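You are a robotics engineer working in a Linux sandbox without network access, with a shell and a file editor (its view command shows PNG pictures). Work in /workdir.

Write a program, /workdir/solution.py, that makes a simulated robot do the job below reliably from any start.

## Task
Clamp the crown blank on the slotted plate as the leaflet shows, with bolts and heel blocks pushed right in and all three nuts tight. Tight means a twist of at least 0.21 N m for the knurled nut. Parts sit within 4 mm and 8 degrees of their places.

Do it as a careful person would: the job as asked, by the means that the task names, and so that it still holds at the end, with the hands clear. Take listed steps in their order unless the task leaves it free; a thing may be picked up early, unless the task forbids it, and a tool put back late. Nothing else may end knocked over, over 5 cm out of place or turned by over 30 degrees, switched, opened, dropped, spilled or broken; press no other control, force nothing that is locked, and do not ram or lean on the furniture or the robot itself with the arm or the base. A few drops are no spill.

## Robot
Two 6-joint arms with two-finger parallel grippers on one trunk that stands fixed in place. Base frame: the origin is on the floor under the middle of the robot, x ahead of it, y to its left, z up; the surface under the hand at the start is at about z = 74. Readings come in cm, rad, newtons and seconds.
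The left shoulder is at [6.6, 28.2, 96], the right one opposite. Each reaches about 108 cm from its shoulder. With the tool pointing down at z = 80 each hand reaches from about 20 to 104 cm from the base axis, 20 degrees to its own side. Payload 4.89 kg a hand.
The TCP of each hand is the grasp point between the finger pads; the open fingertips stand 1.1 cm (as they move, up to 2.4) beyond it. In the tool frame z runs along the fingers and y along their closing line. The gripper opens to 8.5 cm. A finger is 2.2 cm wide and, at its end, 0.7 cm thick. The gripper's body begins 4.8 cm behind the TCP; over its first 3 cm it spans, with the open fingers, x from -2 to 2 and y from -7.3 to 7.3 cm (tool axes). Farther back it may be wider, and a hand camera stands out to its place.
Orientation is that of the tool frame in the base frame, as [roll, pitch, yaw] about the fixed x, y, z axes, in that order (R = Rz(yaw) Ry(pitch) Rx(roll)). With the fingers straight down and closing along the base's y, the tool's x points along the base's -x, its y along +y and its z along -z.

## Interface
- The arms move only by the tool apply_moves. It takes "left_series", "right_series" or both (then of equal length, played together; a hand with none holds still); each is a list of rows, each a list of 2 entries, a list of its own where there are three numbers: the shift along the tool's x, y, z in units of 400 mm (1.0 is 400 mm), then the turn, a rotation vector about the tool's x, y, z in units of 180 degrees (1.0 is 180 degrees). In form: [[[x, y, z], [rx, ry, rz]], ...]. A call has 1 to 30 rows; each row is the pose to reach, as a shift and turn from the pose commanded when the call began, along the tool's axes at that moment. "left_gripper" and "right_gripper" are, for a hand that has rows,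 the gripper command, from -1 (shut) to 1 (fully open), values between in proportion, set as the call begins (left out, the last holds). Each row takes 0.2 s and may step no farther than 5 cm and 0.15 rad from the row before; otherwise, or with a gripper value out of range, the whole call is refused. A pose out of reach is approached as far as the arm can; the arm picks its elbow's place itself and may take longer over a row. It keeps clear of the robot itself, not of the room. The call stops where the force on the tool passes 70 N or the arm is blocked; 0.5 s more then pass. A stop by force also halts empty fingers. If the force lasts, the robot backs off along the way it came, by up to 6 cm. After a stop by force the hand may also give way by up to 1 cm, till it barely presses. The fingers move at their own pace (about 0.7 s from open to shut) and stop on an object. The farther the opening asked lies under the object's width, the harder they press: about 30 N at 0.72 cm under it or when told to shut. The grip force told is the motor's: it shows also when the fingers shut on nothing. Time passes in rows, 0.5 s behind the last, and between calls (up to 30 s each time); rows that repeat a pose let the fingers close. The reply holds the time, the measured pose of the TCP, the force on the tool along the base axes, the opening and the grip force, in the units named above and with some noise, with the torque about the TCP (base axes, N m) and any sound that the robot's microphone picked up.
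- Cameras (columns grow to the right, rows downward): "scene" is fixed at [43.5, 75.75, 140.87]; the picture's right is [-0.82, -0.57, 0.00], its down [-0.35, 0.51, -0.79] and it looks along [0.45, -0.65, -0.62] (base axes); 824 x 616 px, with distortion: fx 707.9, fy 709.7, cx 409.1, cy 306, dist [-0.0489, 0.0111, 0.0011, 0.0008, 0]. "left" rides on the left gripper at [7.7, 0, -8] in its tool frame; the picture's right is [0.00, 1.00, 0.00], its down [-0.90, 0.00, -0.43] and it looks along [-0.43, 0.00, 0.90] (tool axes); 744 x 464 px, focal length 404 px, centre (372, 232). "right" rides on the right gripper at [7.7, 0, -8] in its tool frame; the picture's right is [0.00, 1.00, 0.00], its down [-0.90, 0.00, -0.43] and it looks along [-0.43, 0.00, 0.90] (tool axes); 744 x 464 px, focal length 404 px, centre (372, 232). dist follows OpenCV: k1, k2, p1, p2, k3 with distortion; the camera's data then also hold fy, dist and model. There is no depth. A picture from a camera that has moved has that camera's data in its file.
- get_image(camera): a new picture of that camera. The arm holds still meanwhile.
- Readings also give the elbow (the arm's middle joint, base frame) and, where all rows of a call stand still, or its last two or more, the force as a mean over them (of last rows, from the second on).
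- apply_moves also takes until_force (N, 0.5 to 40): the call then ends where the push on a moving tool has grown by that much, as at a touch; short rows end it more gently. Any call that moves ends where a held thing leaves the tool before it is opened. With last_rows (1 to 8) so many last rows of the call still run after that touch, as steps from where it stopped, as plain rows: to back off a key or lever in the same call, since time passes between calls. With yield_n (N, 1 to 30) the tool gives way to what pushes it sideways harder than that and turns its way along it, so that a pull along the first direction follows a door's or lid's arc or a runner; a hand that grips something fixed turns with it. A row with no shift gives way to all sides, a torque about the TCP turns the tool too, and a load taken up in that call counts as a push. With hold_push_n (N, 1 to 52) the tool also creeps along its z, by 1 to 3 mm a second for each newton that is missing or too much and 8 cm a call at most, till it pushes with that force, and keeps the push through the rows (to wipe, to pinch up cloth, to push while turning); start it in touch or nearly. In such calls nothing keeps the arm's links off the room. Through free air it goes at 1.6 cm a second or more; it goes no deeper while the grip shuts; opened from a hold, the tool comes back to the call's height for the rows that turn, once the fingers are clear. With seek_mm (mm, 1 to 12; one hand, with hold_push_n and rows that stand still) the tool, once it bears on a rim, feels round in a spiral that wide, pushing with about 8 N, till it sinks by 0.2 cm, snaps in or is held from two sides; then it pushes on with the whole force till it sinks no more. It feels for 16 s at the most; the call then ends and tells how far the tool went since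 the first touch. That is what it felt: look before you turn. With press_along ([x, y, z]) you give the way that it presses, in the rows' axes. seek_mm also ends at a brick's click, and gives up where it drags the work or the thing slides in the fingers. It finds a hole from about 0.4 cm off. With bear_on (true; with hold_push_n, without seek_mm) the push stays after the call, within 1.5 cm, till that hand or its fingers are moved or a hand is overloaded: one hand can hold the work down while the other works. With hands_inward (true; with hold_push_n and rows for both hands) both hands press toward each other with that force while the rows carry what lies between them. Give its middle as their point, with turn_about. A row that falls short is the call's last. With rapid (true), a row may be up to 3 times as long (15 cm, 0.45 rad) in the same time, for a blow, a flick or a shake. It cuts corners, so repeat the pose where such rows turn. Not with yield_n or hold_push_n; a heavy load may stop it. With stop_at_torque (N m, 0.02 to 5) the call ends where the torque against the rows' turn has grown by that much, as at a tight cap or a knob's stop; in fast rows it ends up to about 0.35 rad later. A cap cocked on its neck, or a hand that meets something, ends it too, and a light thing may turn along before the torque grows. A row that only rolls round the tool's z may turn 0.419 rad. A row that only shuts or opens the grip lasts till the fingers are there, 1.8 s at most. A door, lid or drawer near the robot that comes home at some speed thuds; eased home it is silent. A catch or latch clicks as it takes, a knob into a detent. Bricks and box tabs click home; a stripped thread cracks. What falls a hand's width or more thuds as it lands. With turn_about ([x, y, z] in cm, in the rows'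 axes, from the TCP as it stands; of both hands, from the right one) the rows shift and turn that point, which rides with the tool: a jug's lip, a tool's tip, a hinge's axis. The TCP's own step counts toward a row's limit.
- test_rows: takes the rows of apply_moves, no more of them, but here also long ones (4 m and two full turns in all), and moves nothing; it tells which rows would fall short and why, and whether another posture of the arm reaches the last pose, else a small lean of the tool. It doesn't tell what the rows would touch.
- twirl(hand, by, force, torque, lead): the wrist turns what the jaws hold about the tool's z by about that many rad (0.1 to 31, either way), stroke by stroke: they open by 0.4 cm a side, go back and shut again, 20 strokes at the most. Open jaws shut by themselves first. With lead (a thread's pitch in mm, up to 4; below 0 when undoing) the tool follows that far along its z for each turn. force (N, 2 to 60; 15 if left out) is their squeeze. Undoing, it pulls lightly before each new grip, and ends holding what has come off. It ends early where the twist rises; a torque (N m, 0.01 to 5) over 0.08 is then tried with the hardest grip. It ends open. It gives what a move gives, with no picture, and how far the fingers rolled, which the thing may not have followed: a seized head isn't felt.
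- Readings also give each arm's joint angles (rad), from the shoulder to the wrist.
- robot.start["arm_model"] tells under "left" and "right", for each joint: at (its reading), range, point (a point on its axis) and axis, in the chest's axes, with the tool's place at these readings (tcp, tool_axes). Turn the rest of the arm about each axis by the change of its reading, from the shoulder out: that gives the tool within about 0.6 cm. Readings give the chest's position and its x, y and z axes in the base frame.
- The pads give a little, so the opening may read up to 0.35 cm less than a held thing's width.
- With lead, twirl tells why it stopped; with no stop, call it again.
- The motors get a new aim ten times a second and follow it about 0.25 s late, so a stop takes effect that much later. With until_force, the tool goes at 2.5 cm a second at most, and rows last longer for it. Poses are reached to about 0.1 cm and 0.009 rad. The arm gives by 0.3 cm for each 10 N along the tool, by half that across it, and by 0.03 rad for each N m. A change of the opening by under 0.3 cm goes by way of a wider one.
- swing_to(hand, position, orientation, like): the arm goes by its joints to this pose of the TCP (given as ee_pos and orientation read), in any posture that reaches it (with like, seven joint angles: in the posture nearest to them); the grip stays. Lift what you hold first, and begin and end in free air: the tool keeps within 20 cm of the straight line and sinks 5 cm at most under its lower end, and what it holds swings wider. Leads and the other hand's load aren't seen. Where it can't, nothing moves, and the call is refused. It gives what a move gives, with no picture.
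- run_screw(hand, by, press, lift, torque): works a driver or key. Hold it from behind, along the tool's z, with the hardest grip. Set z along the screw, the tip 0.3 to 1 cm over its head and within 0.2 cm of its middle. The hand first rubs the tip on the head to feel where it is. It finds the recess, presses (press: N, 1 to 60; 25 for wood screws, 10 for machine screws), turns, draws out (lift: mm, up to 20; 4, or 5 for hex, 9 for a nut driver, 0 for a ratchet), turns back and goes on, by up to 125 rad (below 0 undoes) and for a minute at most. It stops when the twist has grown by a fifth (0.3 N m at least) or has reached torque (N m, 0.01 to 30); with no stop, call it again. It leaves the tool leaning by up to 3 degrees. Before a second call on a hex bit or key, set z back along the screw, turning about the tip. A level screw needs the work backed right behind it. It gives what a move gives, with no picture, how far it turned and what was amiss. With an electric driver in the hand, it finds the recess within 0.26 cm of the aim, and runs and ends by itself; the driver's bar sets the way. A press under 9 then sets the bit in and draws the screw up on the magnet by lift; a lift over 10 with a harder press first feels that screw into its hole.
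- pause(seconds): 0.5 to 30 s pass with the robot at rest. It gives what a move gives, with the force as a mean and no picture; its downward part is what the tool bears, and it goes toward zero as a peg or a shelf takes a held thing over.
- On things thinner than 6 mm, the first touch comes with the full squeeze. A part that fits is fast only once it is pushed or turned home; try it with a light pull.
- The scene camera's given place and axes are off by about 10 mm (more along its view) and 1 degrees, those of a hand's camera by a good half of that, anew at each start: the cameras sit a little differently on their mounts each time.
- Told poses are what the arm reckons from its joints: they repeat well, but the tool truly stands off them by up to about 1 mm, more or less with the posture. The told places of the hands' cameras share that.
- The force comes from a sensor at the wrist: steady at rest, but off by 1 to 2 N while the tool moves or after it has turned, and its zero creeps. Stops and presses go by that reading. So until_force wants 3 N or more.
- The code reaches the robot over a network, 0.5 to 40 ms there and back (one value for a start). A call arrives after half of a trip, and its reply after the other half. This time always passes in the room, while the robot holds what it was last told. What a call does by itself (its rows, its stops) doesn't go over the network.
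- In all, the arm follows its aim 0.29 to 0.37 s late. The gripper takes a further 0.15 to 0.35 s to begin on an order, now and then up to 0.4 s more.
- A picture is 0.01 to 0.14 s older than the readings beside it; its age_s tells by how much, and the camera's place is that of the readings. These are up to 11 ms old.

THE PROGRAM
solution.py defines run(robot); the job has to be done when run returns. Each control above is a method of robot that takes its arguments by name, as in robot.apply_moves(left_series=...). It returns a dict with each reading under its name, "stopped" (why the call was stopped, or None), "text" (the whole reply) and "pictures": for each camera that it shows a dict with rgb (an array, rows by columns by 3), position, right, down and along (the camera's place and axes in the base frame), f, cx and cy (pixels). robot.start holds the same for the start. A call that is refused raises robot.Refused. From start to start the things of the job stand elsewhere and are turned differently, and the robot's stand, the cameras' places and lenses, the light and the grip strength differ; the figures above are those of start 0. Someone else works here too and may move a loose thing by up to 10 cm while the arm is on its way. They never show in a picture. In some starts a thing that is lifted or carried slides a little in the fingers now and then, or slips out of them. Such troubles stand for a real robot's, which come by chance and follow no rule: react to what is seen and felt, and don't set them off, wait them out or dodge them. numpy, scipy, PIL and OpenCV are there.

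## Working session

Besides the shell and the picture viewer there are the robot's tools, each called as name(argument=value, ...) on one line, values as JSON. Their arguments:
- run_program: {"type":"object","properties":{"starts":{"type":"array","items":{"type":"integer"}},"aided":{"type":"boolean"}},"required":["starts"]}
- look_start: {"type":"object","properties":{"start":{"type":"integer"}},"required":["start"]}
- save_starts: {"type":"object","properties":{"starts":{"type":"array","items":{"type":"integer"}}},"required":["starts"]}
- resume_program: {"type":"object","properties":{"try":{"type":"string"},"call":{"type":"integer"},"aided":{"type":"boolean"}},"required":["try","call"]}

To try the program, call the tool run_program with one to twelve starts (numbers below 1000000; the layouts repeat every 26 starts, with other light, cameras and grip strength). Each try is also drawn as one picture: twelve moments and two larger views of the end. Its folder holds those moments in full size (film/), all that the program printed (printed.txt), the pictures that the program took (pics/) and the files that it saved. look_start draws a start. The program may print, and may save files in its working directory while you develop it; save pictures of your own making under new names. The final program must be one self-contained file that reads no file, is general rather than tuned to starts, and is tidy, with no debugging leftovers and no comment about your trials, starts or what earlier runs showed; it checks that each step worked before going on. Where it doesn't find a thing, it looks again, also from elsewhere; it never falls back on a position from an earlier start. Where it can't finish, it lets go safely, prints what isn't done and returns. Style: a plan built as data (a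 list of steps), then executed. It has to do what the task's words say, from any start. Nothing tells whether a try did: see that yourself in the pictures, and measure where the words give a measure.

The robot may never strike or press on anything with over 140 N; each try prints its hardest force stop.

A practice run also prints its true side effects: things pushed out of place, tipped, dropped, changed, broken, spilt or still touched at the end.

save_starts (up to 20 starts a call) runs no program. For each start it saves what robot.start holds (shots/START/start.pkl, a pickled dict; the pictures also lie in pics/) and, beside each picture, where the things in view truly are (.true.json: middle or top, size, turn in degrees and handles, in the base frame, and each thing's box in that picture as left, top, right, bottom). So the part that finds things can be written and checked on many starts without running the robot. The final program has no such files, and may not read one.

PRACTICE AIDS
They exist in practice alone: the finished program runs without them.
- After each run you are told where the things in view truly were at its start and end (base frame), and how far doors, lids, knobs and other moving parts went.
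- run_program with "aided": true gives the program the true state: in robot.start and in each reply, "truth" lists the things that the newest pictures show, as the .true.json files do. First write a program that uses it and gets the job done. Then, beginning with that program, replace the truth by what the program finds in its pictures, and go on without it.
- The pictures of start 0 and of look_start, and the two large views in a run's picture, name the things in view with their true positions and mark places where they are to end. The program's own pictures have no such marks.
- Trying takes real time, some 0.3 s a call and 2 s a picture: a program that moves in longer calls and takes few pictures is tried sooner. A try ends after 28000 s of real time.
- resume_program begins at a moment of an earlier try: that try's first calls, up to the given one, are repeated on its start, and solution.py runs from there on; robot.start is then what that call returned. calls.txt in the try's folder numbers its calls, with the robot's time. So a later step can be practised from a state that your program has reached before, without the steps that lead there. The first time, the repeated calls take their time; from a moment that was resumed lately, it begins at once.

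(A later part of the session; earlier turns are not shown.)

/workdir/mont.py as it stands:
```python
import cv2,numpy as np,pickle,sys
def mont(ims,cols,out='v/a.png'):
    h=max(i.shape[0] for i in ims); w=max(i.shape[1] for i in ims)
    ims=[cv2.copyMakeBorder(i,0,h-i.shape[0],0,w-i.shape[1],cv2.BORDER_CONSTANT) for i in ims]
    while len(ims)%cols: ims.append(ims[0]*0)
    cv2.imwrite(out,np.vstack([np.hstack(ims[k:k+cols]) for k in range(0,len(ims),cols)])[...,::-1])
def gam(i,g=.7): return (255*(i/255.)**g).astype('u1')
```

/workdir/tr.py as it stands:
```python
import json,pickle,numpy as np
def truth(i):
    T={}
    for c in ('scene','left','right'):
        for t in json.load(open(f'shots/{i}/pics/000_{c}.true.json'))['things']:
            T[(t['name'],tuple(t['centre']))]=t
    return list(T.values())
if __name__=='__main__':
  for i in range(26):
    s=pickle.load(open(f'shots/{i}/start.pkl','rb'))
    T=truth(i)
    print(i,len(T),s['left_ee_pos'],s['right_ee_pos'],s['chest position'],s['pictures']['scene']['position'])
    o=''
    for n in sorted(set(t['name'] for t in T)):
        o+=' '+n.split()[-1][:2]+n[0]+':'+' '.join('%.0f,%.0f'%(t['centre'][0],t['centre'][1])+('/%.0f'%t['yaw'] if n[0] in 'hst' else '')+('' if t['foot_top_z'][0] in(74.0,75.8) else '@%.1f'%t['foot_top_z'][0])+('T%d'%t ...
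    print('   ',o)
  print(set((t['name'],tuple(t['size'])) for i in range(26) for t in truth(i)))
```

```bash
cd /workdir && cat dev/x1.py dev/e4.py dev/e5.py dev/kin0.py; python3 tr.py; ls runs/007_start0/pics | head -100
```

```text
FP=(2.28,5.65,.72,1.08,.68,.008,0)
def tipz(g): return 2.28+np.sqrt(5.65**2-(g/2-.72)**2)-5.65
FN=dict(plate=plate,button=button,nut=nut,washer=washer,blank=blank,bolt=bolt,heel=heel,strap=strap)
SH={k:f() for k,f in FN.items()}
SH['nut']=nut(1.38,.95,.5,1.6,.06,.55)
class FK(tuple):
    def __ne__(s,o): return o!='finger'
    __hash__=tuple.__hash__
B=lambda k,x: SH[k] if isinstance(k,str) else fing(k[1],*FP)
X=dict(left=np.array([0.2419, 0.4453, 1.3202, -0.0047, -0.0053, 0.0044]),right=np.array([-0.1855, -0.1051, -1.0345, -0.0097, -0.0055, -0.0023]),P=np.array([82.95,-.98,74.03,PI]))
def see(v,kind,p,reaches=(8,5,3,2,2),pz=1e-4):
    x=dict(X,O=np.array(p,float)); x=bundle([(v,kind,place('O'))],x,B,['O'],dict(O=[1,1,pz,.2 if kind in('plate','bolt','heel','strap') else 1e-5]),reaches,False)
    print('  see',kind,x['O'].round(3),(x['O']-p).round(3)); return x['O']
def inhand(A,kind,G,tag='held'):
    v=A.pic(tag); x=dict(X,O=np.zeros(6))
    x=bundle([(v,kind,lambda x,v:inverse(MOUNT@pose(x[v.side][:3],x[v.side][3:]))@pose(x['O'][:3],x['O'][3:])@G)],x,B,['O'],dict(O=[1,1,1,.01,.1,.01]),(6,4,3,2),False)
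    print('  inhand',kind,x['O'].round(3)); return v
def PT(p): return pose(p[:3],(0,0,p[3]))
def travel(A,T,z=92,**kw):
    a=A.T; h0=shifted(a,[0,0,max(0,z-a[2,3])]); h1=shifted(T,[0,0,max(0,z-T[2,3])])
    A.play(A.line(a,h0)+A.line(h0,h1)+A.line(h1,T),**kw)
def pick(A,kind,p,yaw,ztip,width,dx=0,tilt=0):
    def G(p): return PT(p)@tool([dx,0,ztip],yaw,tilt)@pose([0,0,-tipz(width)])
    travel(A,shifted(G(p),[0,0,8 if kind=='bolt' else 5]),grip=min(8.5,width+3))
    p=see(A.pic('pick'),kind,p)
    A.go(G(p),step=2,grip=width+1.6); A.show('at '+kind); g=inverse(A.T)@PT(p); g[1,3]=0
    A.go(grip=0,wait=3); A.show('shut'); inhand(A,kind,g)
    A.by([0,0,4],step=2); A.show('lifted'); inhand(A,kind,g)
    return g
def over(A,kind,g,local,h=1.5):
    travel(A,shifted(PT(X['P'])@local@inverse(g),[0,0,h]),z=92 if kind!='bolt' else 95)
    v=inhand(A,kind,g,'over'); P=see(v,'plate',X['P'],(4,3,2,2),.02); T=PT(P)@local@inverse(g); return T
def leave(A,width,up=5):
    A.go(grip=width+1.2,wait=2); A.by([0,0,up],step=2); A.pic('after')
def park(A): travel(A,tool([55,A.sign*40,100]),z=100)
def slot(k,r,z): return about_z(k*2*PI/3)@pose([r,0,z])
def sink(A,T,h,tag):
    A.go(shifted(T,[0,0,h+.3]),step=1); A.show(tag+' pre')
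    A.go(shifted(T,[0,0,-.4]),step=.2,until_force=5); A.show(tag+' in (want e=.4)')
def main(robot):
    L=Arm(robot,'left'); R=Arm(robot,'right'); park(L)
    for p,k,y0,y in (([73.3,-14.7,74,0],0,0,0),([74.4,-7.2,75.2,0],1,125-180,-60),([95.3,-29.3,74,0],2,0,60)):
        p[3]=rad(y0)
        g=pick(R,'button',p,0,1.35,1.6)
        loc=slot(k,-3.1,1.8); loc[:3,:3]=about_z(rad(y)-PI)[:3,:3]
        T=over(R,'button',g,loc,3); sink(R,T,1.2,'button'); leave(R,1.6)
    g=pick(R,'blank',[77.1,-21.8,74,0],0,1.7,5)
    T=over(R,'blank',g,pose([0,0,4],(0,0,PI)),3); sink(R,T,1.4,'blank'); leave(R,5)
    park(R)
    g=pick(L,'bolt',[80.5,13.4,74,0],0,2.3,1)
    T=over(L,'bolt',g,slot(0,11.,1.2)@about_z(PI),1); sink(L,T,0,'bolt')
    L.go(shifted(T,[0,0,L.T[2,3]-T[2,3]+.02])); L.pic('entry'); T=L.T
    for k in range(1,14):
        L.go(shifted(T,[k*.5,0,0]),step=.25,until_force=8); L.show('slide')
        if L.rep['stopped']: break
    inhand(L,'bolt',g); leave(L,1,8)
    g=pick(L,'heel',[72.3,7.7,74,rad(-33)],0,2.2,2.4)
    T=over(L,'heel',g,slot(0,11.,1.2)@about_z(PI),1); sink(L,T,0,'heel')
    L.go(shifted(T,[0,0,L.T[2,3]-T[2,3]+.02])); L.pic('entry'); T=L.T
    for k in range(1,9):
        L.go(shifted(T,[k*.5,0,0]),step=.25,until_force=8); L.show('slide')
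        if L.rep['stopped']: break
    inhand(L,'heel',g); leave(L,2.4,8)
    print([(t['name'],t['centre'],t['yaw'],t['tilt']) for t in LOG[-1][2]['truth'] if norm(np.array(t['centre'][:2])-X['P'][:2])<12])
def tr(): print([(t['name'],t['centre'],t['yaw'],t['tilt'],t['foot_top_z'],t['size']) for t in LOG[-1][2]['truth'] if norm(np.array(t['centre'][:2])-[77,-1])<3])
def main(robot):
    L=Arm(robot,'left'); R=Arm(robot,'right')
    a=rad(157)
    g=pick(L,'strap',[64.6-.4*np.cos(a),21.6-.4*np.sin(a),74,a],PI,.25,2.4,dx=.4)
    T=over(L,'strap',g,slot(0,5.62,5.5),5); sink(L,T,3.6,'strap'); leave(L,2.4,7); tr()
    park(L)
    g=pick(R,'washer',[91,-20.8,75.8,0],0,-.1,2.4)
    T=over(R,'washer',g,slot(0,5.62,6.9)@about_z(PI),4); 
    sink(R,T,2.2,'washer'); leave(R,2.4,7); tr()
    g=pick(R,'nut',[63.2,-23.1,74,0],0,.5,2.8)
    T=over(R,'nut',g,slot(0,5.62,9.1)@about_z(PI),2); sink(R,T,0,'nut'); R.pic()
    R.go(wait=4,hold_push_n=5); R.show('push'); R.pic()
    for k in range(6):
        R.read(robot.twirl(hand='right',by=6.28 if k<2 else 25,lead=1.5,torque=.3,force=15)); R.show('twirl'); R.pic(); tr()
        if k==0: print({k:v for k,v in R.rep.items() if k[:4] not in('left','righ','ches','trut','text')})
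    R.by([0,0,6]); R.pic(); tr()
class Kin:
    def __init__(s,m,chest=(0,0,96.)):
        s.idx=[0,1,3,4,5,6]
        s.q0=np.array(m['at'])[s.idx]; s.lim=np.array(m['range'])[s.idx]
        s.pt=np.array(m['point'])[s.idx]+chest; s.ax=np.array(m['axis'])[s.idx]; s.ax/=np.linalg.norm(s.ax,axis=1)[:,None]
        s.p0=np.array(m['tcp'])+chest; s.R0=Rot.from_matrix(np.array(m['tool_axes']).T).as_matrix()
    def fk(s,q):
        Rs=Rot.from_rotvec(s.ax*(q-s.q0)[:,None]).as_matrix()
        R=np.eye(3); t=np.zeros(3); P=[];A=[]
        for i in range(6):
            P.append(R@s.pt[i]+t); A.append(R@s.ax[i])
            t=t+R@(s.pt[i]-Rs[i]@s.pt[i]); R=R@Rs[i]
        return R@s.p0+t,R@s.R0,np.array(P),np.array(A)
    def ik(s,p,R,q=None):
        q=(s.q0 if q is None else q).copy()
        for it in range(80):
            pp,RR,P,A=s.fk(q)
            e=np.r_[p-pp,30*Rot.from_matrix(R@RR.T).as_rotvec()]
            if np.linalg.norm(e)<.01: return q
            J=np.r_[np.cross(A,pp-P).T,30*A.T]
            d=np.linalg.solve(J.T@J+np.eye(6)*.5,J.T@e); q+=d*min(1,.3/abs(d).max()); q[2]=max(q[2],.035)
        return None
0 16 [58.79, 30.87, 107.13] [64.83, -21.23, 104.58] [0.01, 0.01, 96.01] [ 43.5   75.75 140.87]
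     wac:93,-9 94,-14 95,-19 blc:79,-6 blh:73,17/15 86,28/13 87,35/-5 bur:67,-10 67,0 79,2@75.2 cls:72,29/92 79,40/-149 71,39/15 bot:94,28/-13 88,39/4 105,40/-19
1 16 [52.65, 30.37, 102.42] [63.45, -19.67, 102.61] [-0.02, -0.01, 96.0] [ 56.5   73.35 146.01]
     wac:93,-10 94,-15 96,-20 blc:77,-16 blh:70,15/-6 74,22/-39 78,38/87 bur:95,-27 99,-26 67,-34 cls:64,19/-86 68,30/-154 66,40/-138 bot:96,14/30 95,25/30 85,31/16
2 16 [51.93, 21.1, 107.77] [52.45, -19.84, 105.17] [0.0, -0.0, 96.0] [ 47.54 -64.8  147.93]
     wac:93,-20 94,-25 94,-30 blc:78,-20 blh:75,10/16 81,13/-30 73,31/-29 bur:66,-8 100,-25 69,-12 cls:68,15/-136 81,27/-6 66,33/30 bot:82,20/-32 91,28/-35 79,36/-2
3 16 [50.63, 23.93, 109.13] [64.91, -20.24, 102.44] [-0.02, -0.01, 96.01] [ 80.06  99.21 171.35]
     wac:91,-11 90,-16 90,-22 blc:78,-12 blh:78,20/12 76,26/16 84,42/-34 bur:95,-16 68,-1 99,-18 cls:64,20/151 83,26/-161 74,36/124 bot:90,21/-17 98,32/-15 96,38/6
4 16 [51.84, 21.19, 103.82] [51.33, -22.54, 105.67] [-0.0, 0.02, 96.0] [ 57.94 -71.14 147.12]
     wac:101,-20 100,-25 99,-30 blc:77,-33 blh:83,4/3 84,13/33 72,22/21 bur:62,-25 62,-20 61,-29 cls:71,4/-13 74,11/-148 65,23/45 bot:95,-3/-30 84,20/2 89,20/-16
5 16 [52.33, 20.3, 108.0] [50.98, -23.33, 103.37] [0.01, -0.02, 96.0] [ 54.71  42.98 163.83]
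     wac:92,-24 92,-30 93,-35 blc:78,-19 blh:76,12/-19 80,24/0 84,34/34 bur:70,9 95,-20 93,-5@75.2 cls:67,2/13 79,18/-173 72,29/1 bot:87,15/28 95,16/-2 88,21/28
6 16 [52.02, 20.9, 110.4] [54.12, -14.56, 109.97] [0.01, 0.01, 96.0] [ 53.05 -79.6  185.33]
     wac:92,-24 91,-29 91,-34 blc:69,-14 blh:67,9/-161 93,28/35 85,21/-5 bur:97,-30 74,-41 98,-22 cls:71,17/-103 78,25/-151 69,36/-177 bot:92,14/-10 98,22/21 88,26/3
7 16 [60.47, 31.63, 108.65] [51.01, -23.2, 100.63] [0.01, -0.0, 96.0] [ 66.07 -67.25 149.35]
     wac:92,-20 92,-25 92,-30 blc:78,-20 blh:93,8/-33 85,20/13 79,23/-34 bur:84,-38 65,-14 99,-32 cls:69,11/-65 70,24/-166 83,32/-134 bot:96,16/12 91,22/12 91,28/21
8 16 [53.33, 17.28, 107.26] [66.84, -22.58, 102.38] [-0.01, -0.01, 96.0] [ 73.6  -57.61 157.34]
     wac:90,-25 90,-30 89,-35 blc:75,-16 blh:74,18/3 92,12/-22 93,26/-170 bur:72,-3@75.2 99,-22 64,-21 cls:65,4/-133 70,24/174 80,37/46 bot:80,14/2 88,22/-4 91,32/-35
9 16 [62.72, 39.09, 104.86] [60.59, -17.76, 102.07] [0.01, 0.0, 96.0] [ 65.15 -78.49 183.68]
     wac:92,-12 93,-17 94,-22 blc:78,-13 blh:74,28/-6 77,36/-17 83,31/23 bur:67,-20 95,-5 95,-1 cls:74,21/-5 66,26/135 65,36/175 bot:83,23/32 87,38/-19 78,31/-16
10 16 [52.66, 19.19, 109.81] [54.08, -24.62, 102.35] [-0.02, 0.0, 96.01] [ 38.54 -77.65 136.46]
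     wac:93,-32 91,-36 88,-41 blc:72,-21 blh:85,13/28 73,12/-5 84,30/-102 bur:77,-46 68,-40 97,-21 cls:65,13/79 80,25/22 78,34/-137 bot:96,14/-14 88,8/-31 98,23/-9
11 16 [61.98, 18.3, 108.92] [50.45, -24.51, 105.73] [0.01, -0.01, 96.02] [ 65.07 -77.02 141.25]
     wac:90,-23 90,-28 91,-34 blc:75,-28 blh:84,9/18 80,18/32 81,28/24 bur:65,-40 94,-41 61,-26 cls:68,8/162 72,23/-88 65,22/-62 bot:94,15/-23 92,19/-19 87,30/10
12 16 [53.67, 27.18, 100.61] [53.4, -17.01, 108.45] [0.01, 0.01, 96.01] [ 59.7  -61.1  148.72]
     wac:92,-16 92,-21 93,-27 blc:79,-17 blh:84,21/-15 90,18/-4 82,27/28 bur:78,-9 75,-4@75.2 62,-25 cls:67,9/-2 68,26/166 64,33/-89 bot:78,19/28 78,26/14 78,35/28
13 16 [62.84, 33.11, 106.87] [50.9, -23.59, 105.93] [-0.0, 0.0, 96.0] [ 46.96 -42.74 164.76]
     wac:92,-24 94,-29 96,-34 blc:78,-18 blh:78,13/20 80,26/17 78,39/-91 bur:84,-36@73.5T75 99,1 68,-19 cls:66,17/99 71,27/-145 68,42/-117 bot:78,21/-7 91,19/-17 98,23/-21
14 16 [54.1, 34.52, 103.03] [68.63, -24.88, 102.32] [0.02, 0.01, 96.0] [ 40.19 -97.64 156.43]
     wac:99,-10 96,-15 94,-20 blc:77,-14 blh:82,18/-61 80,29/-15 76,30/-1 bur:71,-36 69,3 97,-25 cls:62,22/117 75,18/-164 77,35/180 bot:97,23/23 91,18/27 91,30/-26
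15 16 [51.39, 22.46, 110.03] [52.09, -20.63, 107.59] [-0.02, 0.0, 96.0] [ 49.01 -58.82 150.31]
     wac:98,-19 97,-24 96,-29 blc:77,-14 blh:83,24/4 79,31/4 70,35/-38 bur:92,-3@75.2 64,-29 75,-36 cls:68,19/161 72,28/172 65,46/-124 bot:91,23/10 87,18/-5 89,33/-27
16 16 [62.06, 31.32, 104.81] [65.53, -23.21, 103.11] [0.01, 0.01, 96.0] [ 39.49   9.69 182.52]
     wac:100,-23 100,-28 99,-33 blc:73,-16 blh:71,9/142 72,19/39 76,31/35 bur:80,-15 96,-6 66,-14 cls:63,17/101 66,28/-150 67,42/-161 bot:83,14/-21 82,22/-24 91,34/-10
17 16 [54.13, 14.57, 105.29] [65.92, -28.33, 104.5] [-0.02, -0.01, 95.99] [ 58.48  41.85 160.24]
     wac:92,-32 92,-38 92,-43 blc:76,-31 blh:76,12/-4 83,15/-37 76,23/12 bur:88,-49 97,-24 86,-27 cls:78,4/-152 68,12/150 69,26/-129 bot:97,10/-6 95,1/40 96,16/11
18 16 [52.36, 19.94, 108.52] [62.23, -25.6, 110.39] [0.0, -0.01, 95.99] [ 69.8   79.31 138.52]
     wac:88,-20 89,-25 90,-30 blc:69,-11 blh:81,13/22 89,14/17 77,23/16 bur:62,-32 90,-38 96,-2 cls:66,16/95 74,17/156 75,40/24 bot:83,24/23 92,23/4 99,24/15
19 16 [51.56, 33.29, 103.29] [60.37, -14.53, 109.64] [0.01, -0.0, 96.01] [ 57.79  78.13 147.24]
     wac:101,-14 98,-18 96,-22 blc:78,-9 blh:82,24/81 87,22/-6 79,40/-23 bur:74,4@75.2 62,-15 71,9@75.2 cls:67,20/-143 67,35/-160 80,48/-34 bot:76,31/-10 86,28/-39 95,30/15
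20 16 [50.1, 33.72, 108.86] [62.31, -17.73, 101.63] [0.01, 0.01, 96.02] [ 62.49 -64.61 139.84]
     wac:96,-10 96,-15 97,-20 blc:78,-14 blh:83,30/-35 76,26/-19 83,36/4 bur:62,-6 70,-22 62,-11 cls:69,28/83 77,38/-84 67,50/146 bot:86,24/11 97,27/-25 90,36/30
21 16 [61.87, 33.28, 101.53] [57.67, -17.8, 103.93] [-0.02, -0.01, 95.98] [ 47.19 -69.75 147.21]
     wac:95,-16 95,-21 95,-26 blc:68,-13 blh:73,18/33 81,24/3 87,37/3 bur:93,9 101,-26 83,-32 cls:69,7/-176 77,13/17 75,41/-35 bot:87,12/-35 96,20/-24 94,34/-31
22 16 [67.75, 32.25, 106.06] [68.04, -23.06, 100.9] [0.02, 0.0, 95.99] [ 46.04   3.9  178.69]
     wac:91,-21 91,-26 91,-31 blc:77,-22 blh:72,8/-33 90,12/-34 94,35/31 bur:73,-15 74,-7@75.2 95,-29 cls:65,22/157 73,26/-14 70,39/-178 bot:87,20/-15 80,13/0 85,34/2
23 16 [52.77, 18.74, 99.75] [64.75, -28.71, 103.82] [-0.02, -0.01, 96.0] [ 52.36  40.94 163.33]
     wac:95,-23 96,-28 98,-34 blc:82,-27 blh:86,16/-10 91,9/13 89,22/-8 bur:99,-44 78,-20 91,-41 cls:72,8/179 75,18/-153 83,26/140 bot:99,11/18 94,20/-19 91,16/39
24 16 [51.8, 21.44, 104.8] [61.54, -18.44, 110.27] [0.01, 0.0, 96.0] [ 21.47 -59.47 135.9 ]
     wac:94,-23 93,-28 93,-34 blc:73,-15 blh:76,15/19 80,24/1 94,24/76 bur:97,10 65,-6 87,-15 cls:68,6/-56 73,22/-24 67,33/-159 bot:85,20/18 95,16/-17 88,32/-16
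25 16 [66.92, 34.88, 102.48] [53.76, -15.76, 100.56] [-0.02, -0.0, 96.01] [ 56.06 -62.65 151.01]
     wac:94,-16 95,-21 95,-26 blc:77,-20 blh:79,14/32 80,28/10 82,35/107 bur:81,-35 66,-12 98,-10 cls:66,8/-176 70,30/-170 75,40/-178 bot:96,14/33 98,26/-35 84,29/-6
{('clamp washer', (2.4, 2.4, 0.4)), ('strap clamp', (5.8, 2.4, 1.4)), ('tee bolt', (2.4, 1.8, 7.9)), ('heel block', (2.2, 2.4, 4.3)), ('rest button', (1.6, 1.6, 2.2)), ('crown blank', (8.4, 8.4, 3.8))}
000_left.json
000_left.png
000_right.json
000_right.png
000_scene.json
000_scene.png
005_left.json
005_left.png
007_left.json
007_left.png
009_left.json
009_left.png
013_left.json
013_left.png
015_left.json
015_left.png
018_left.json
018_left.png
020_left.json
020_left.png
022_left.json
022_left.png
025_left.json
025_left.png
027_left.json
027_left.png
030_left.json
030_left.png
032_left.json
032_left.png
036_left.json
036_left.png
040_left.json
040_left.png
043_left.json
043_left.png
046_left.json
046_left.png
049_left.json
049_left.png
053_left.json
053_left.png
055_left.json
055_left.png
059_left.json
059_left.png
062_left.json
062_left.png
067_left.json
067_left.png
069_left.json
069_left.png
071_left.json
071_left.png
074_left.json
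074_left.png
076_left.json
076_left.png
078_left.json
078_left.png
082_right.json
082_right.png
084_right.json
084_right.png
087_right.json
087_right.png
090_right.json
090_right.png
093_right.json
093_right.png
096_right.json
096_right.png
099_right.json
099_right.png
101_right.json
101_right.png
103_right.json
103_right.png
```

View /workdir/start0/pics/000_scene.png

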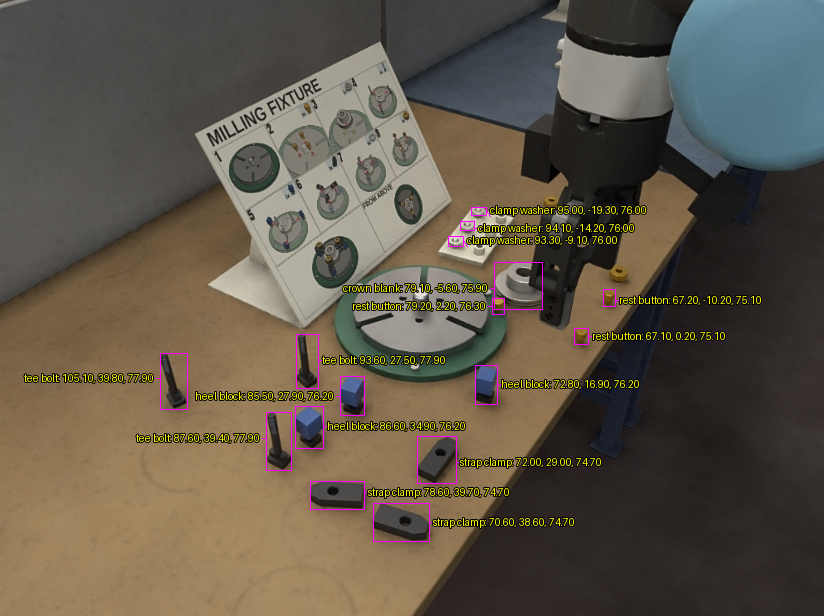

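```bash
cd /workdir && python3 -c "
from geo import *
L=pickle.load(open('runs/009_start22/log.pkl','rb'))
print(len(L),[l[0] for l in L])
ims=[l[2]['pictures'][l[1]]['rgb'] for l in L]
mont([ims[i] for i in (0,3,20,23)],2)
L=pickle.load(open('runs/005_start0/log.pkl','rb'))
print(len(L),[(l[0],l[1]) for l in L])
import pickle
s=pickle.load(open('shots/0/start.pkl','rb')); print(s['arm_model'])
"; cat runs/009_start22/out.txt | cut -c1-220 | head -120
```

```text
34 ['pick', 'held', 'held', 'over', 'after', 'pick', 'held', 'held', 'over', 'after', 'pick', 'held', 'held', 'over', 'after', 'pick', 'held', 'held', 'over', 'after', 'pick', 'held', 'held', 'over', 'entry', 'held', 'after', 'pick', 'held', 'held', 'over', 'entry', 'held', 'after']
16 [('leaf', 'left'), ('leaf', 'left'), ('leaf', 'left'), ('leaf', 'left'), ('leaf', 'left'), ('leaf', 'left'), ('leaf', 'left'), ('plate', 'left'), ('plate', 'left'), ('plate', 'left'), ('plate', 'left'), ('plate', 'left'), ('plate', 'left'), ('plate', 'left'), ('plate', 'left'), ('s', 'scene')]
{'left': {'at': [-0.04259, 0.08692, 0.0, 1.66312, 1.75057, 1.57219, -0.04119], 'range': [[-2.96706, 2.96706], [-1.65806, 1.95477], [0.0, 0.0], [0.03491, 2.86234], [-1.15192, 4.76475], [-2.96706, 2.96706], [-3.05433, 3.05433]], 'point': [[6.0, 42.0, 0.0], [6.59, 28.21, 0.0], [6.59, 28.21, 0.0], [9.72, 41.46, 42.34], [48.25, 43.1, 35.35], [48.79, 30.41, 35.35], [58.79, 30.85, 25.35]], 'axis': [[0.0, 0.0, -1.0], [-0.0425, 0.9991, 0.0], [0.0, 0.0, 0.0], [-0.0425, 0.9991, 0.0], [0.0425, -0.9991, 0.0], [0.9991, 0.0425, 0.0004], [-0.0003, -0.0014, 1.0]], 'slides': [False, False, False, False, False, False, False], 'tcp': [58.79, 30.87, 11.14], 'tool_axes': [[-1.0, -0.0014, -0.0003], [-0.0014, 1.0, 0.0014], [0.0003, 0.0014, -1.0]]}, 'right': {'at':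 [0.12287, 0.2988, 0.0, 1.47306, 1.77325, 1.5708, 0.122], 'range': [[-2.96706, 2.96706], [-1.65806, 1.95477], [0.0, 0.0], [0.03491, 2.86234], [-1.15192, 4.76475], [-2.96706, 2.96706], [-3.05433, 3.05433]], 'point': [[6.0, -42.0, 0.0], [4.31, -28.3, 0.0], [4.31, -28.3, 0.0], [18.33, -39.77, 40.62], [56.45, -35.06, 32.78], [54.9, -22.46, 32.78], [64.83, -21.23, 22.79]], 'axis': [[0.0, 0.0, 1.0], [-0.1226, 0.9925, 0.0], [0.0, 0.0, 0.0], [-0.1226, 0.9925, 0.0], [0.1226, -0.9925, 0.0], [-0.9925, -0.1226, -0.0013], [0.0013, 0.0001, -1.0]], 'slides': [False, False, False, False, False, False, False], 'tcp': [64.85, -21.23, 8.59], 'tool_axes': [[-1.0, -0.001, -0.0013], [-0.001, 1.0, 0.0001], [0.0013, 0.0001, -1.0]]}}
  see button [ 73.211 -14.613  74.      0.   ] [-0.089  0.087 -0.     0.   ]
at button r 5.6 [ 73.31 -14.61  77.63] e [ 0.1  -0.    0.01] [-0.  1. -0.] F [ 0.2 -0.2  0.3] [0.02 0.03 0.  ] g 3.25 0.0 
shut r 7.7 [ 73.31 -14.6   77.63] e [0.   0.01 0.  ] [0. 0. 0.] F [ 0.1 -0.3  0.5] [ 0.06 -0.01  0.  ] g 1.57 39.5 
  inhand button [-0.002  0.006 -0.095 -0.    -0.001 -0.   ]
lifted r 8.9 [ 73.18 -14.59  81.59] e [-0.11 -0.01 -0.05] [0. 0. 0.] F [ 0.  -0.3 -0.6] [0.04 0.   0.  ] g 1.57 39.6 
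  inhand button [-0.067  0.006  0.017  0.002 -0.017  0.   ]
  inhand button [-0.1    0.009  0.064  0.002 -0.018  0.   ]
  see plate [82.856 -0.955 74.001  3.142] [-0.094  0.025 -0.029  0.   ]
button pre r 13.2 [86.11 -0.99 80.98] e [ 0.06 -0.03  0.04] [-0. -0. -0.] F [-0.2 -0.4 -0.2] [ 0.07 -0.05  0.04] g 1.57 39.5 
button in (want e=.4) r 16.0 [86.06 -0.97 79.34] e [ 0.01 -0.01  0.3 ] [-0. -0. -0.] F [0.1 0.1 0.4] [-0.01  0.02 -0.02] g 1.57 39.9 stopped in row 10 (right hand): the force on the tool changed by as much as was asked; 
  see button [74.269 -7.225 75.2   -0.96 ] [-0.131 -0.025 -0.     0.   ]
at button r 23.0 [74.31 -7.21 79.13] e [0.04 0.02 0.3 ] [  6. -10.   0.] F [2.7 2.2 8.5] [-0.38  0.31 -0.18] g 3.28 0.3 
shut r 25.1 [74.4  -7.15 79.27] e [0.09 0.06 0.14] [-0. -3. -2.] F [4.6 4.4 9. ] [-0.3   0.34 -0.19] g 1.57 40.0 
  inhand button [ 0.014 -0.004  0.038  0.012 -0.006  0.   ]
lifted r 26.3 [74.25 -7.27 82.8 ] e [-0.1  -0.09 -0.47] [-6.  9. -0.] F [2.3 2.7 0.1] [-0.51  0.42 -0.16] g 1.57 39.3 
  inhand button [-0.046 -0.009  0.142  0.014 -0.017  0.   ]
  inhand button [ 0.011 -0.007  0.063  0.014 -0.014  0.   ]
  see plate [82.866 -0.969 74.014  3.141] [-0.084  0.011 -0.016 -0.001]
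button pre r 29.9 [81.2   1.69 81.22] e [-0.08  0.   -0.02] [-0. -3. -5.] F [2.9 2.7 0.8] [-0.52  0.52 -0.18] g 1.57 39.8 
button in (want e=.4) r 32.7 [81.33  1.67 79.78] e [ 0.05 -0.02  0.44] [-2.  5.  2.] F [-0.5  0.4  1.2] [-0.05 -0.07  0.03] g 1.57 39.6 stopped in row 10 (right hand): the force on the tool changed by as much as was aske
  see button [ 95.317 -29.221  74.     -0.   ] [ 0.017  0.079 -0.    -0.   ]
at button r 40.1 [ 95.32 -29.24  77.62] e [ 0.   -0.02 -0.01] [1. 1. 2.] F [-2.4 -2.3 -1. ] [ 0.45 -0.44  0.16] g 3.16 0.0 
shut r 41.9 [ 95.32 -29.25  77.61] e [ 0.   -0.01 -0.01] [ 0. -0. -9.] F [-2.7 -2.7 -1.1] [ 0.52 -0.47  0.14] g 1.59 39.8 
  inhand button [ 0.114  0.009 -0.112  0.     0.     0.   ]
lifted r 43.2 [ 95.32 -29.24  81.56] e [-0.02  0.05 -0.06] [ 0.  2. -0.] F [-2.2 -2.7 -1.4] [ 0.52 -0.42  0.14] g 1.59 39.7 
  inhand button [ 0.066  0.011 -0.023  0.003 -0.012  0.   ]
  inhand button [ 0.051  0.007  0.012  0.007 -0.02   0.   ]
  see plate [82.873 -0.946 74.015  3.142] [-0.077  0.034 -0.015  0.   ]
button pre r 47.8 [81.37 -3.57 80.93] e [ 0.05  0.07 -0.  ] [0. 4. 7.] F [-4.8 -5.1 -2. ] [ 1.01 -0.86  0.31] g 1.59 39.7 
button in (want e=.4) r 50.8 [81.36 -3.59 79.3 ] e [0.04 0.05 0.27] [-3.  0.  2.] F [0.5 0.9 0.8] [ 0.02  0.   -0.03] g 1.59 40.1 stopped in row 10 (right hand): the force on the tool changed by as much as was asked; the
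  see blank [ 77.148 -21.789  74.     -0.   ] [ 0.048  0.011  0.    -0.   ]
at blank r 58.2 [ 77.14 -21.77  77.74] e [-0.01  0.02  0.05] [-0.  3. -2.] F [2.4 3.  1.1] [-0.55  0.42 -0.15] g 6.64 0.0 
shut r 60.2 [ 77.12 -21.77  77.73] e [-0.02  0.   -0.01] [-1. -2.  0.] F [2.7 3.3 0.8] [-0.55  0.49 -0.17] g 5.19 40.1 
  inhand blank [ 0.144  0.02  -0.161  0.014 -0.036  0.   ]
lifted r 61.5 [ 77.12 -21.75  81.69] e [-0.01 -0.02 -0.02] [ 1. -0. -0.] F [ 2.6  2.7 -2.5] [-0.52  0.45 -0.16] g 5.19 39.2 
  inhand blank [ 0.056  0.005 -0.069 -0.    -0.044 -0.   ]
  inhand blank [ 0.15  -0.011 -0.183 -0.003 -0.027 -0.   ]
  see plate [82.906 -0.942 74.07   3.142] [-0.044  0.038  0.04   0.001]
blank pre r 65.4 [82.91 -0.98 83.47] e [ 0.01 -0.04 -0.04] [-2.  0. -1.] F [ 2.2  2.9 -1.9] [-0.55  0.38 -0.14] g 5.19 39.7 
blank in (want e=.4) r 68.4 [82.93 -0.95 81.63] e [ 0.03 -0.01  0.22] [6. 0. 8.] F [ 0.5 -0.3 -2.9] [ 0.01 -0.03 -0.01] g 5.19 39.4 stopped in row 11 (right hand): the force on the tool changed by as much as was asked; t
  see bolt [80.55  13.478 74.    -0.001] [ 0.05   0.078  0.    -0.001]
at bolt l 80.2 [80.55 13.53 78.62] e [-0.    0.05  0.04] [-1.  0.  2.] F [-0.3 -0.6 -0.1] [ 0.08 -0.04  0.01] g 2.55 0.1 
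shut l 82.2 [80.55 13.53 78.6 ] e [ 0.    0.   -0.02] [0. 0. 0.] F [-0.2 -0.8  0.1] [ 0.14 -0.04  0.01] g 0.96 39.5 
  inhand bolt [ 0.086  0.008 -0.108  0.    -0.021  0.   ]
lifted l 83.5 [80.51 13.47 82.59] e [-0.03 -0.03  0.  ] [0. 0. 0.] F [-0.7  0.  -0.8] [ 0.   -0.09 -0.01] g 0.96 39.8 
  inhand bolt [-0.971  0.008  1.006 -0.002  0.101  0.002]
  inhand bolt [-0.585  0.012  0.879 -0.     0.017 -0.001]
  see plate [82.961 -0.995 74.026  3.142] [ 0.011 -0.015 -0.004 -0.   ]
bolt pre l 87.7 [72.24 -1.06 82.61] e [ 0.28 -0.07  2.47] [ -0. -15.   0.] F [-0.8 -0.3  4.6] [ 0.09 -0.01 -0.01] g 0.96 40.0 stops so far: 1, the hardest at 79 N|stopped in row 3 (left hand): the force on the tool passe
bolt in (want e=.4) l 88.8 [72.28 -1.07 82.62] e [ 0.32 -0.08  3.18] [ -0. -10.   1.] F [-0.4  0.3  1.8] [ 0.   -0.07  0.  ] g 0.96 39.3 stops so far: 1, the hardest at 79 N|stopped in row 3 (left hand): the force on the
slide l 90.9 [72.49 -0.94 82.59] e [ 0.03  0.09 -0.02] [ 0. -0. -1.] F [-1.   0.4  0. ] [-0.07 -0.1  -0.01] g 0.96 40.0 stops so far: 1, the hardest at 79 N
slide l 91.9 [72.95 -1.05 82.58] e [-0.01 -0.02 -0.03] [ 0. -0. -1.] F [-1.1  0.4  0.4] [-0.09 -0.19  0.  ] g 0.96 39.9 stops so far: 1, the hardest at 79 N
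slide l 93.2 [73.46 -1.01 82.62] e [0.   0.02 0.01] [ 8.  3. -0.] F [-0.2  1.5 -0.6] [0.21 0.13 0.01] g 0.96 40.0 stops so far: 1, the hardest at 79 N
slide l 94.4 [73.96 -1.   82.61] e [0.   0.03 0.  ] [ 5.  5. -0.] F [-1.   3.9  0.1] [0.1  0.08 0.01] g 0.96 39.5 stops so far: 1, the hardest at 79 N
slide l 95.6 [74.4  -0.98 82.6 ] e [-0.06  0.05 -0.01] [ 0. -4.  0.] F [-1.9  4.8  1.2] [ 0.37  0.14 -0.01] g 0.96 40.1 stops so far: 1, the hardest at 79 N
slide l 97.0 [74.96 -1.   82.59] e [ 0.    0.03 -0.02] [1. 0. 0.] F [-1.7  5.3  1. ] [ 0.4   0.08 -0.02] g 0.96 39.6 stops so far: 1, the hardest at 79 N
slide l 98.3 [75.   -0.99 82.59] e [-0.46  0.04 -0.02] [ 3.  4. -0.] F [-2.1  5.1  0.2] [ 0.14 -0.01 -0.03] g 0.96 40.0 stops so far: 1, the hardest at 79 N|stopped in row 3 (left hand): the force on the tool changed by 
  inhand bolt [-0.338  0.08   0.534  0.001  0.06   0.001]
  see heel [72.325  7.695 74.    -0.584] [ 0.025 -0.005 -0.    -0.008]
at heel l 105.6 [72.32  7.77 78.42] e [-0.01  0.07 -0.04] [-1. -1. -4.] F [ 1.1  0.  -0.8] [ 0.01  0.08 -0.01] g 4.03 0.1 stops so far: 1, the hardest at 79 N
shut l 107.6 [72.31  7.77 78.41] e [-0.01  0.   -0.01] [ 1. -1. -2.] F [-0.3 -0.7  0.5] [ 0.1  -0.02  0.02] g 2.41 39.5 stops so far: 1, the hardest at 79 N
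  inhand heel [-0.113  0.003  0.038 -0.     0.046 -0.001]
lifted l 108.9 [72.36  7.73 82.45] e [ 0.02 -0.04  0.03] [-1. -2. -0.] F [ 0.2  0.1 -2.6] [ 0.01 -0.03  0.  ] g 2.41 39.8 stops so far: 1, the hardest at 79 N
  inhand heel [-0.2   -0.028  0.138 -0.006  0.038 -0.   ]
  inhand heel [-0.128  0.015  0.051  0.001  0.053  0.001]
  see plate [82.925 -0.97  74.033  3.124] [-0.025  0.01   0.003 -0.018]
heel pre l 112.7 [71.81 -0.81 79.9 ] e [-0.07 -0.04 -0.05] [2. 0. 6.] F [ 0.8 -0.2 -1.3] [0.04 0.1  0.01] g 2.41 40.1 stops so far: 1, the hardest at 79 N
heel in (want e=.4) l 114.3 [71.93 -0.79 79.61] e [ 0.05 -0.02  0.36] [ 0.  0. -1.] F [ 0.   0.3 -0.5] [-0.08  0.01 -0.01] g 2.41 40.6 stops so far: 1, the hardest at 79 N|stopped in row 4 (left hand): the force on the t
slide l 116.4 [72.34 -0.74 79.65] e [0.   0.06 0.02] [-2.  0. -0.] F [-1.4 -0.4  0.7] [-0.02 -0.15  0.  ] g 2.41 39.5 stops so far: 1, the hardest at 79 N
slide l 117.6 [72.81 -0.85 79.66] e [-0.03 -0.05  0.03] [-2.  0. -0.] F [-1.3  0.  -0.2] [ 0.   -0.06  0.  ] g 2.41 39.7 stops so far: 1, the hardest at 79 N
slide l 118.9 [73.24 -0.87 79.64] e [-0.1  -0.07  0.01] [-3.  2. -0.] F [-1.2 -3.3  0.5] [0.05 0.12 0.  ] g 2.41 39.6 stops so far: 1, the hardest at 79 N
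slide l 120.1 [73.87 -0.88 79.66] e [ 0.03 -0.08  0.03] [-5.  2. -2.] F [-1.7 -3.6 -1. ] [-0.24  0.06  0.01] g 2.41 39.1 stops so far: 1, the hardest at 79 N
slide l 121.1 [74.28 -0.87 79.64] e [-0.06 -0.07  0.01] [-5. -2.  7.] F [-3.4 -7.8  1. ] [-0.13  0.04  0.03] g 2.41 39.4 stops so far: 1, the hardest at 79 N
slide l 122.4 [74.86 -0.9  79.67] e [ 0.02 -0.1   0.04] [ 0.  2. -2.] F [-4.3 -8.3  0.9] [-0.39  0.05  0.07] g 2.41 39.5 stops so far: 1, the hardest at 79 N
slide l 123.4 [75.17 -0.89 79.65] e [-0.17 -0.09  0.02] [-2.  5. -2.] F [ -7.7 -10.1   1.3] [-0.29  0.25  0.11] g 2.41 39.7 stops so far: 1, the hardest at 79 N
slide l 124.6 [75.21 -0.9  79.66] e [-0.63 -0.1   0.03] [-2. 16. -2.] F [ 0.2 -0.4 -0.5] [-0.05  0.12  0.02] g 2.41 39.9 stops so far: 1, the hardest at 79 N|stopped in row 3 (left hand): the force on the tool changed by
  inhand heel [-0.143  0.022  0.071 -0.001  0.05  -0.001]
[('crown blank', [83.0, -1.0, 79.8], -86.0, 0), ('rest button', [86.1, -1.0, 76.8], -58.0, 0), ('heel block', [75.1, -1.0, 77.4], -1.0, 0), ('rest button', [81.5, 1.7, 76.8], -115.0, 0), ('tee bolt', [77.4, -1.0, 79.1], 
```

View /workdir/v/a.png

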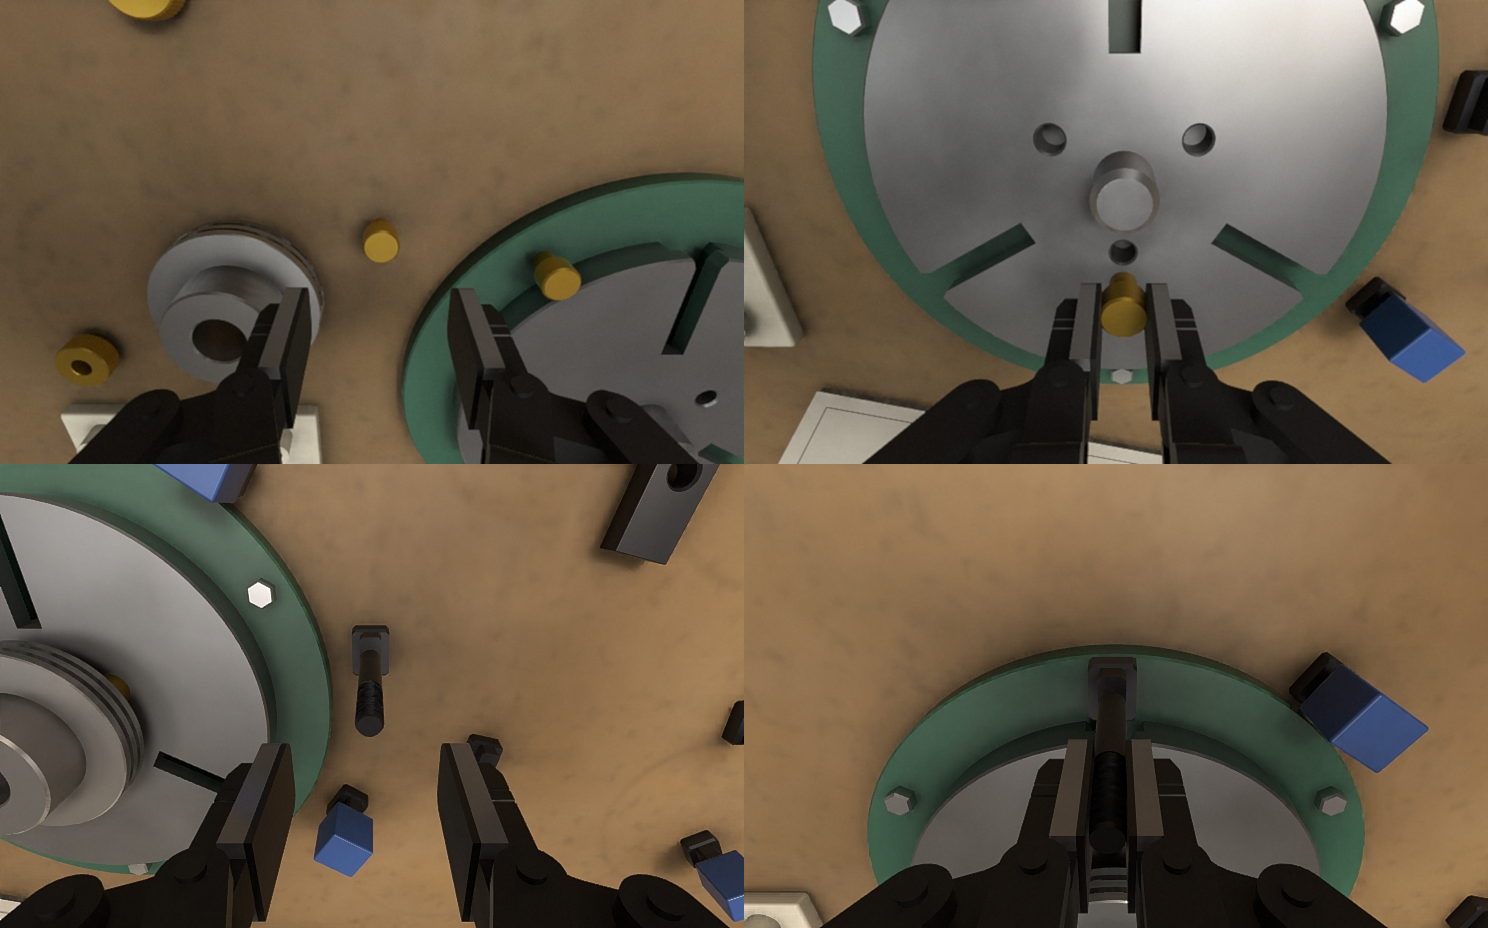

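```bash
cd /workdir && ls shots && cat dev/e3.py && python3 -c "
from mont import *
import os
ims=[]
for i in range(0,24):
    s=pickle.load(open(f'shots/{i}/start.pkl','rb'))
    ims.append(cv2.resize(s['pictures']['right' if i%3 else 'left']['rgb'],None,fx=.55,fy=.55,interpolation=cv2.INTER_AREA))
mont(ims,4)"
```

```text
0
1
10
1001
11
12
13
14
15
16
17
18
19
2
20
21
22
23
24
25
26
260013
27
3
39
4
5
52
520000
6
65
7
8
9
def main(robot):
    L=Arm(robot,'left'); R=Arm(robot,'right')
    R.go(tool([50,-48,105]))
    c=[81.8,1.8,77]
    for A in (L,R):
        A.go(tool([65,A.sign*10,102]))
        h=-A.sign*rad(25)
        for d,yaw,tilt,g in ((38,0,0,8.5),(28,0,-15,8.5),(28,50,0,6),(28,100,0,8.5),(30,140,-15,8.5),(28,50,20,4),(20,0,0,3),(24,0,30,2),(28,-50,20,1),(28,-50,0,7),(28,-100,0,8.5),(30,-140,-15,8.5),(24,-30,10,5)):
            T=A.aim(c,d,h+rad(yaw),rad(tilt),rad(5))
            if A.stretch(T)>81: print('skip',yaw); continue
            A.go(T,grip=g,wait=1); A.show('v'); A.pic('plate')
        # precision
        T=tool([70,A.sign*5,90],h); A.go(T,grip=0); A.show('a')
        for k in range(3): A.go(T); A.show('corr')
        for d in ([0,0,-3],[1,0,0],[.1,0,0],[0,.05,0],[0,0,3]): A.by(d); A.show(str(d))
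        A.go(tool([76,A.sign*4+1.8,81],h)); A.pic('pre'); A.show('pre')
        A.by([0,0,-2.5],step=.1,until_force=4); A.show('touch')
        A.read(robot.pause(seconds=.5)); A.show('pause'); A.pic('touch')
        for k in range(3): A.by([0,0,-.1]); A.show('press')
        for k in range(5): A.by([0,0,.1]); A.show('rel')
        A.by([0,0,1]); A.by([0,0,-2.5],step=.5,until_force=4); A.show('fast touch')
        A.by([0,0,15]); A.go(tool([50,A.sign*48,105]))
```

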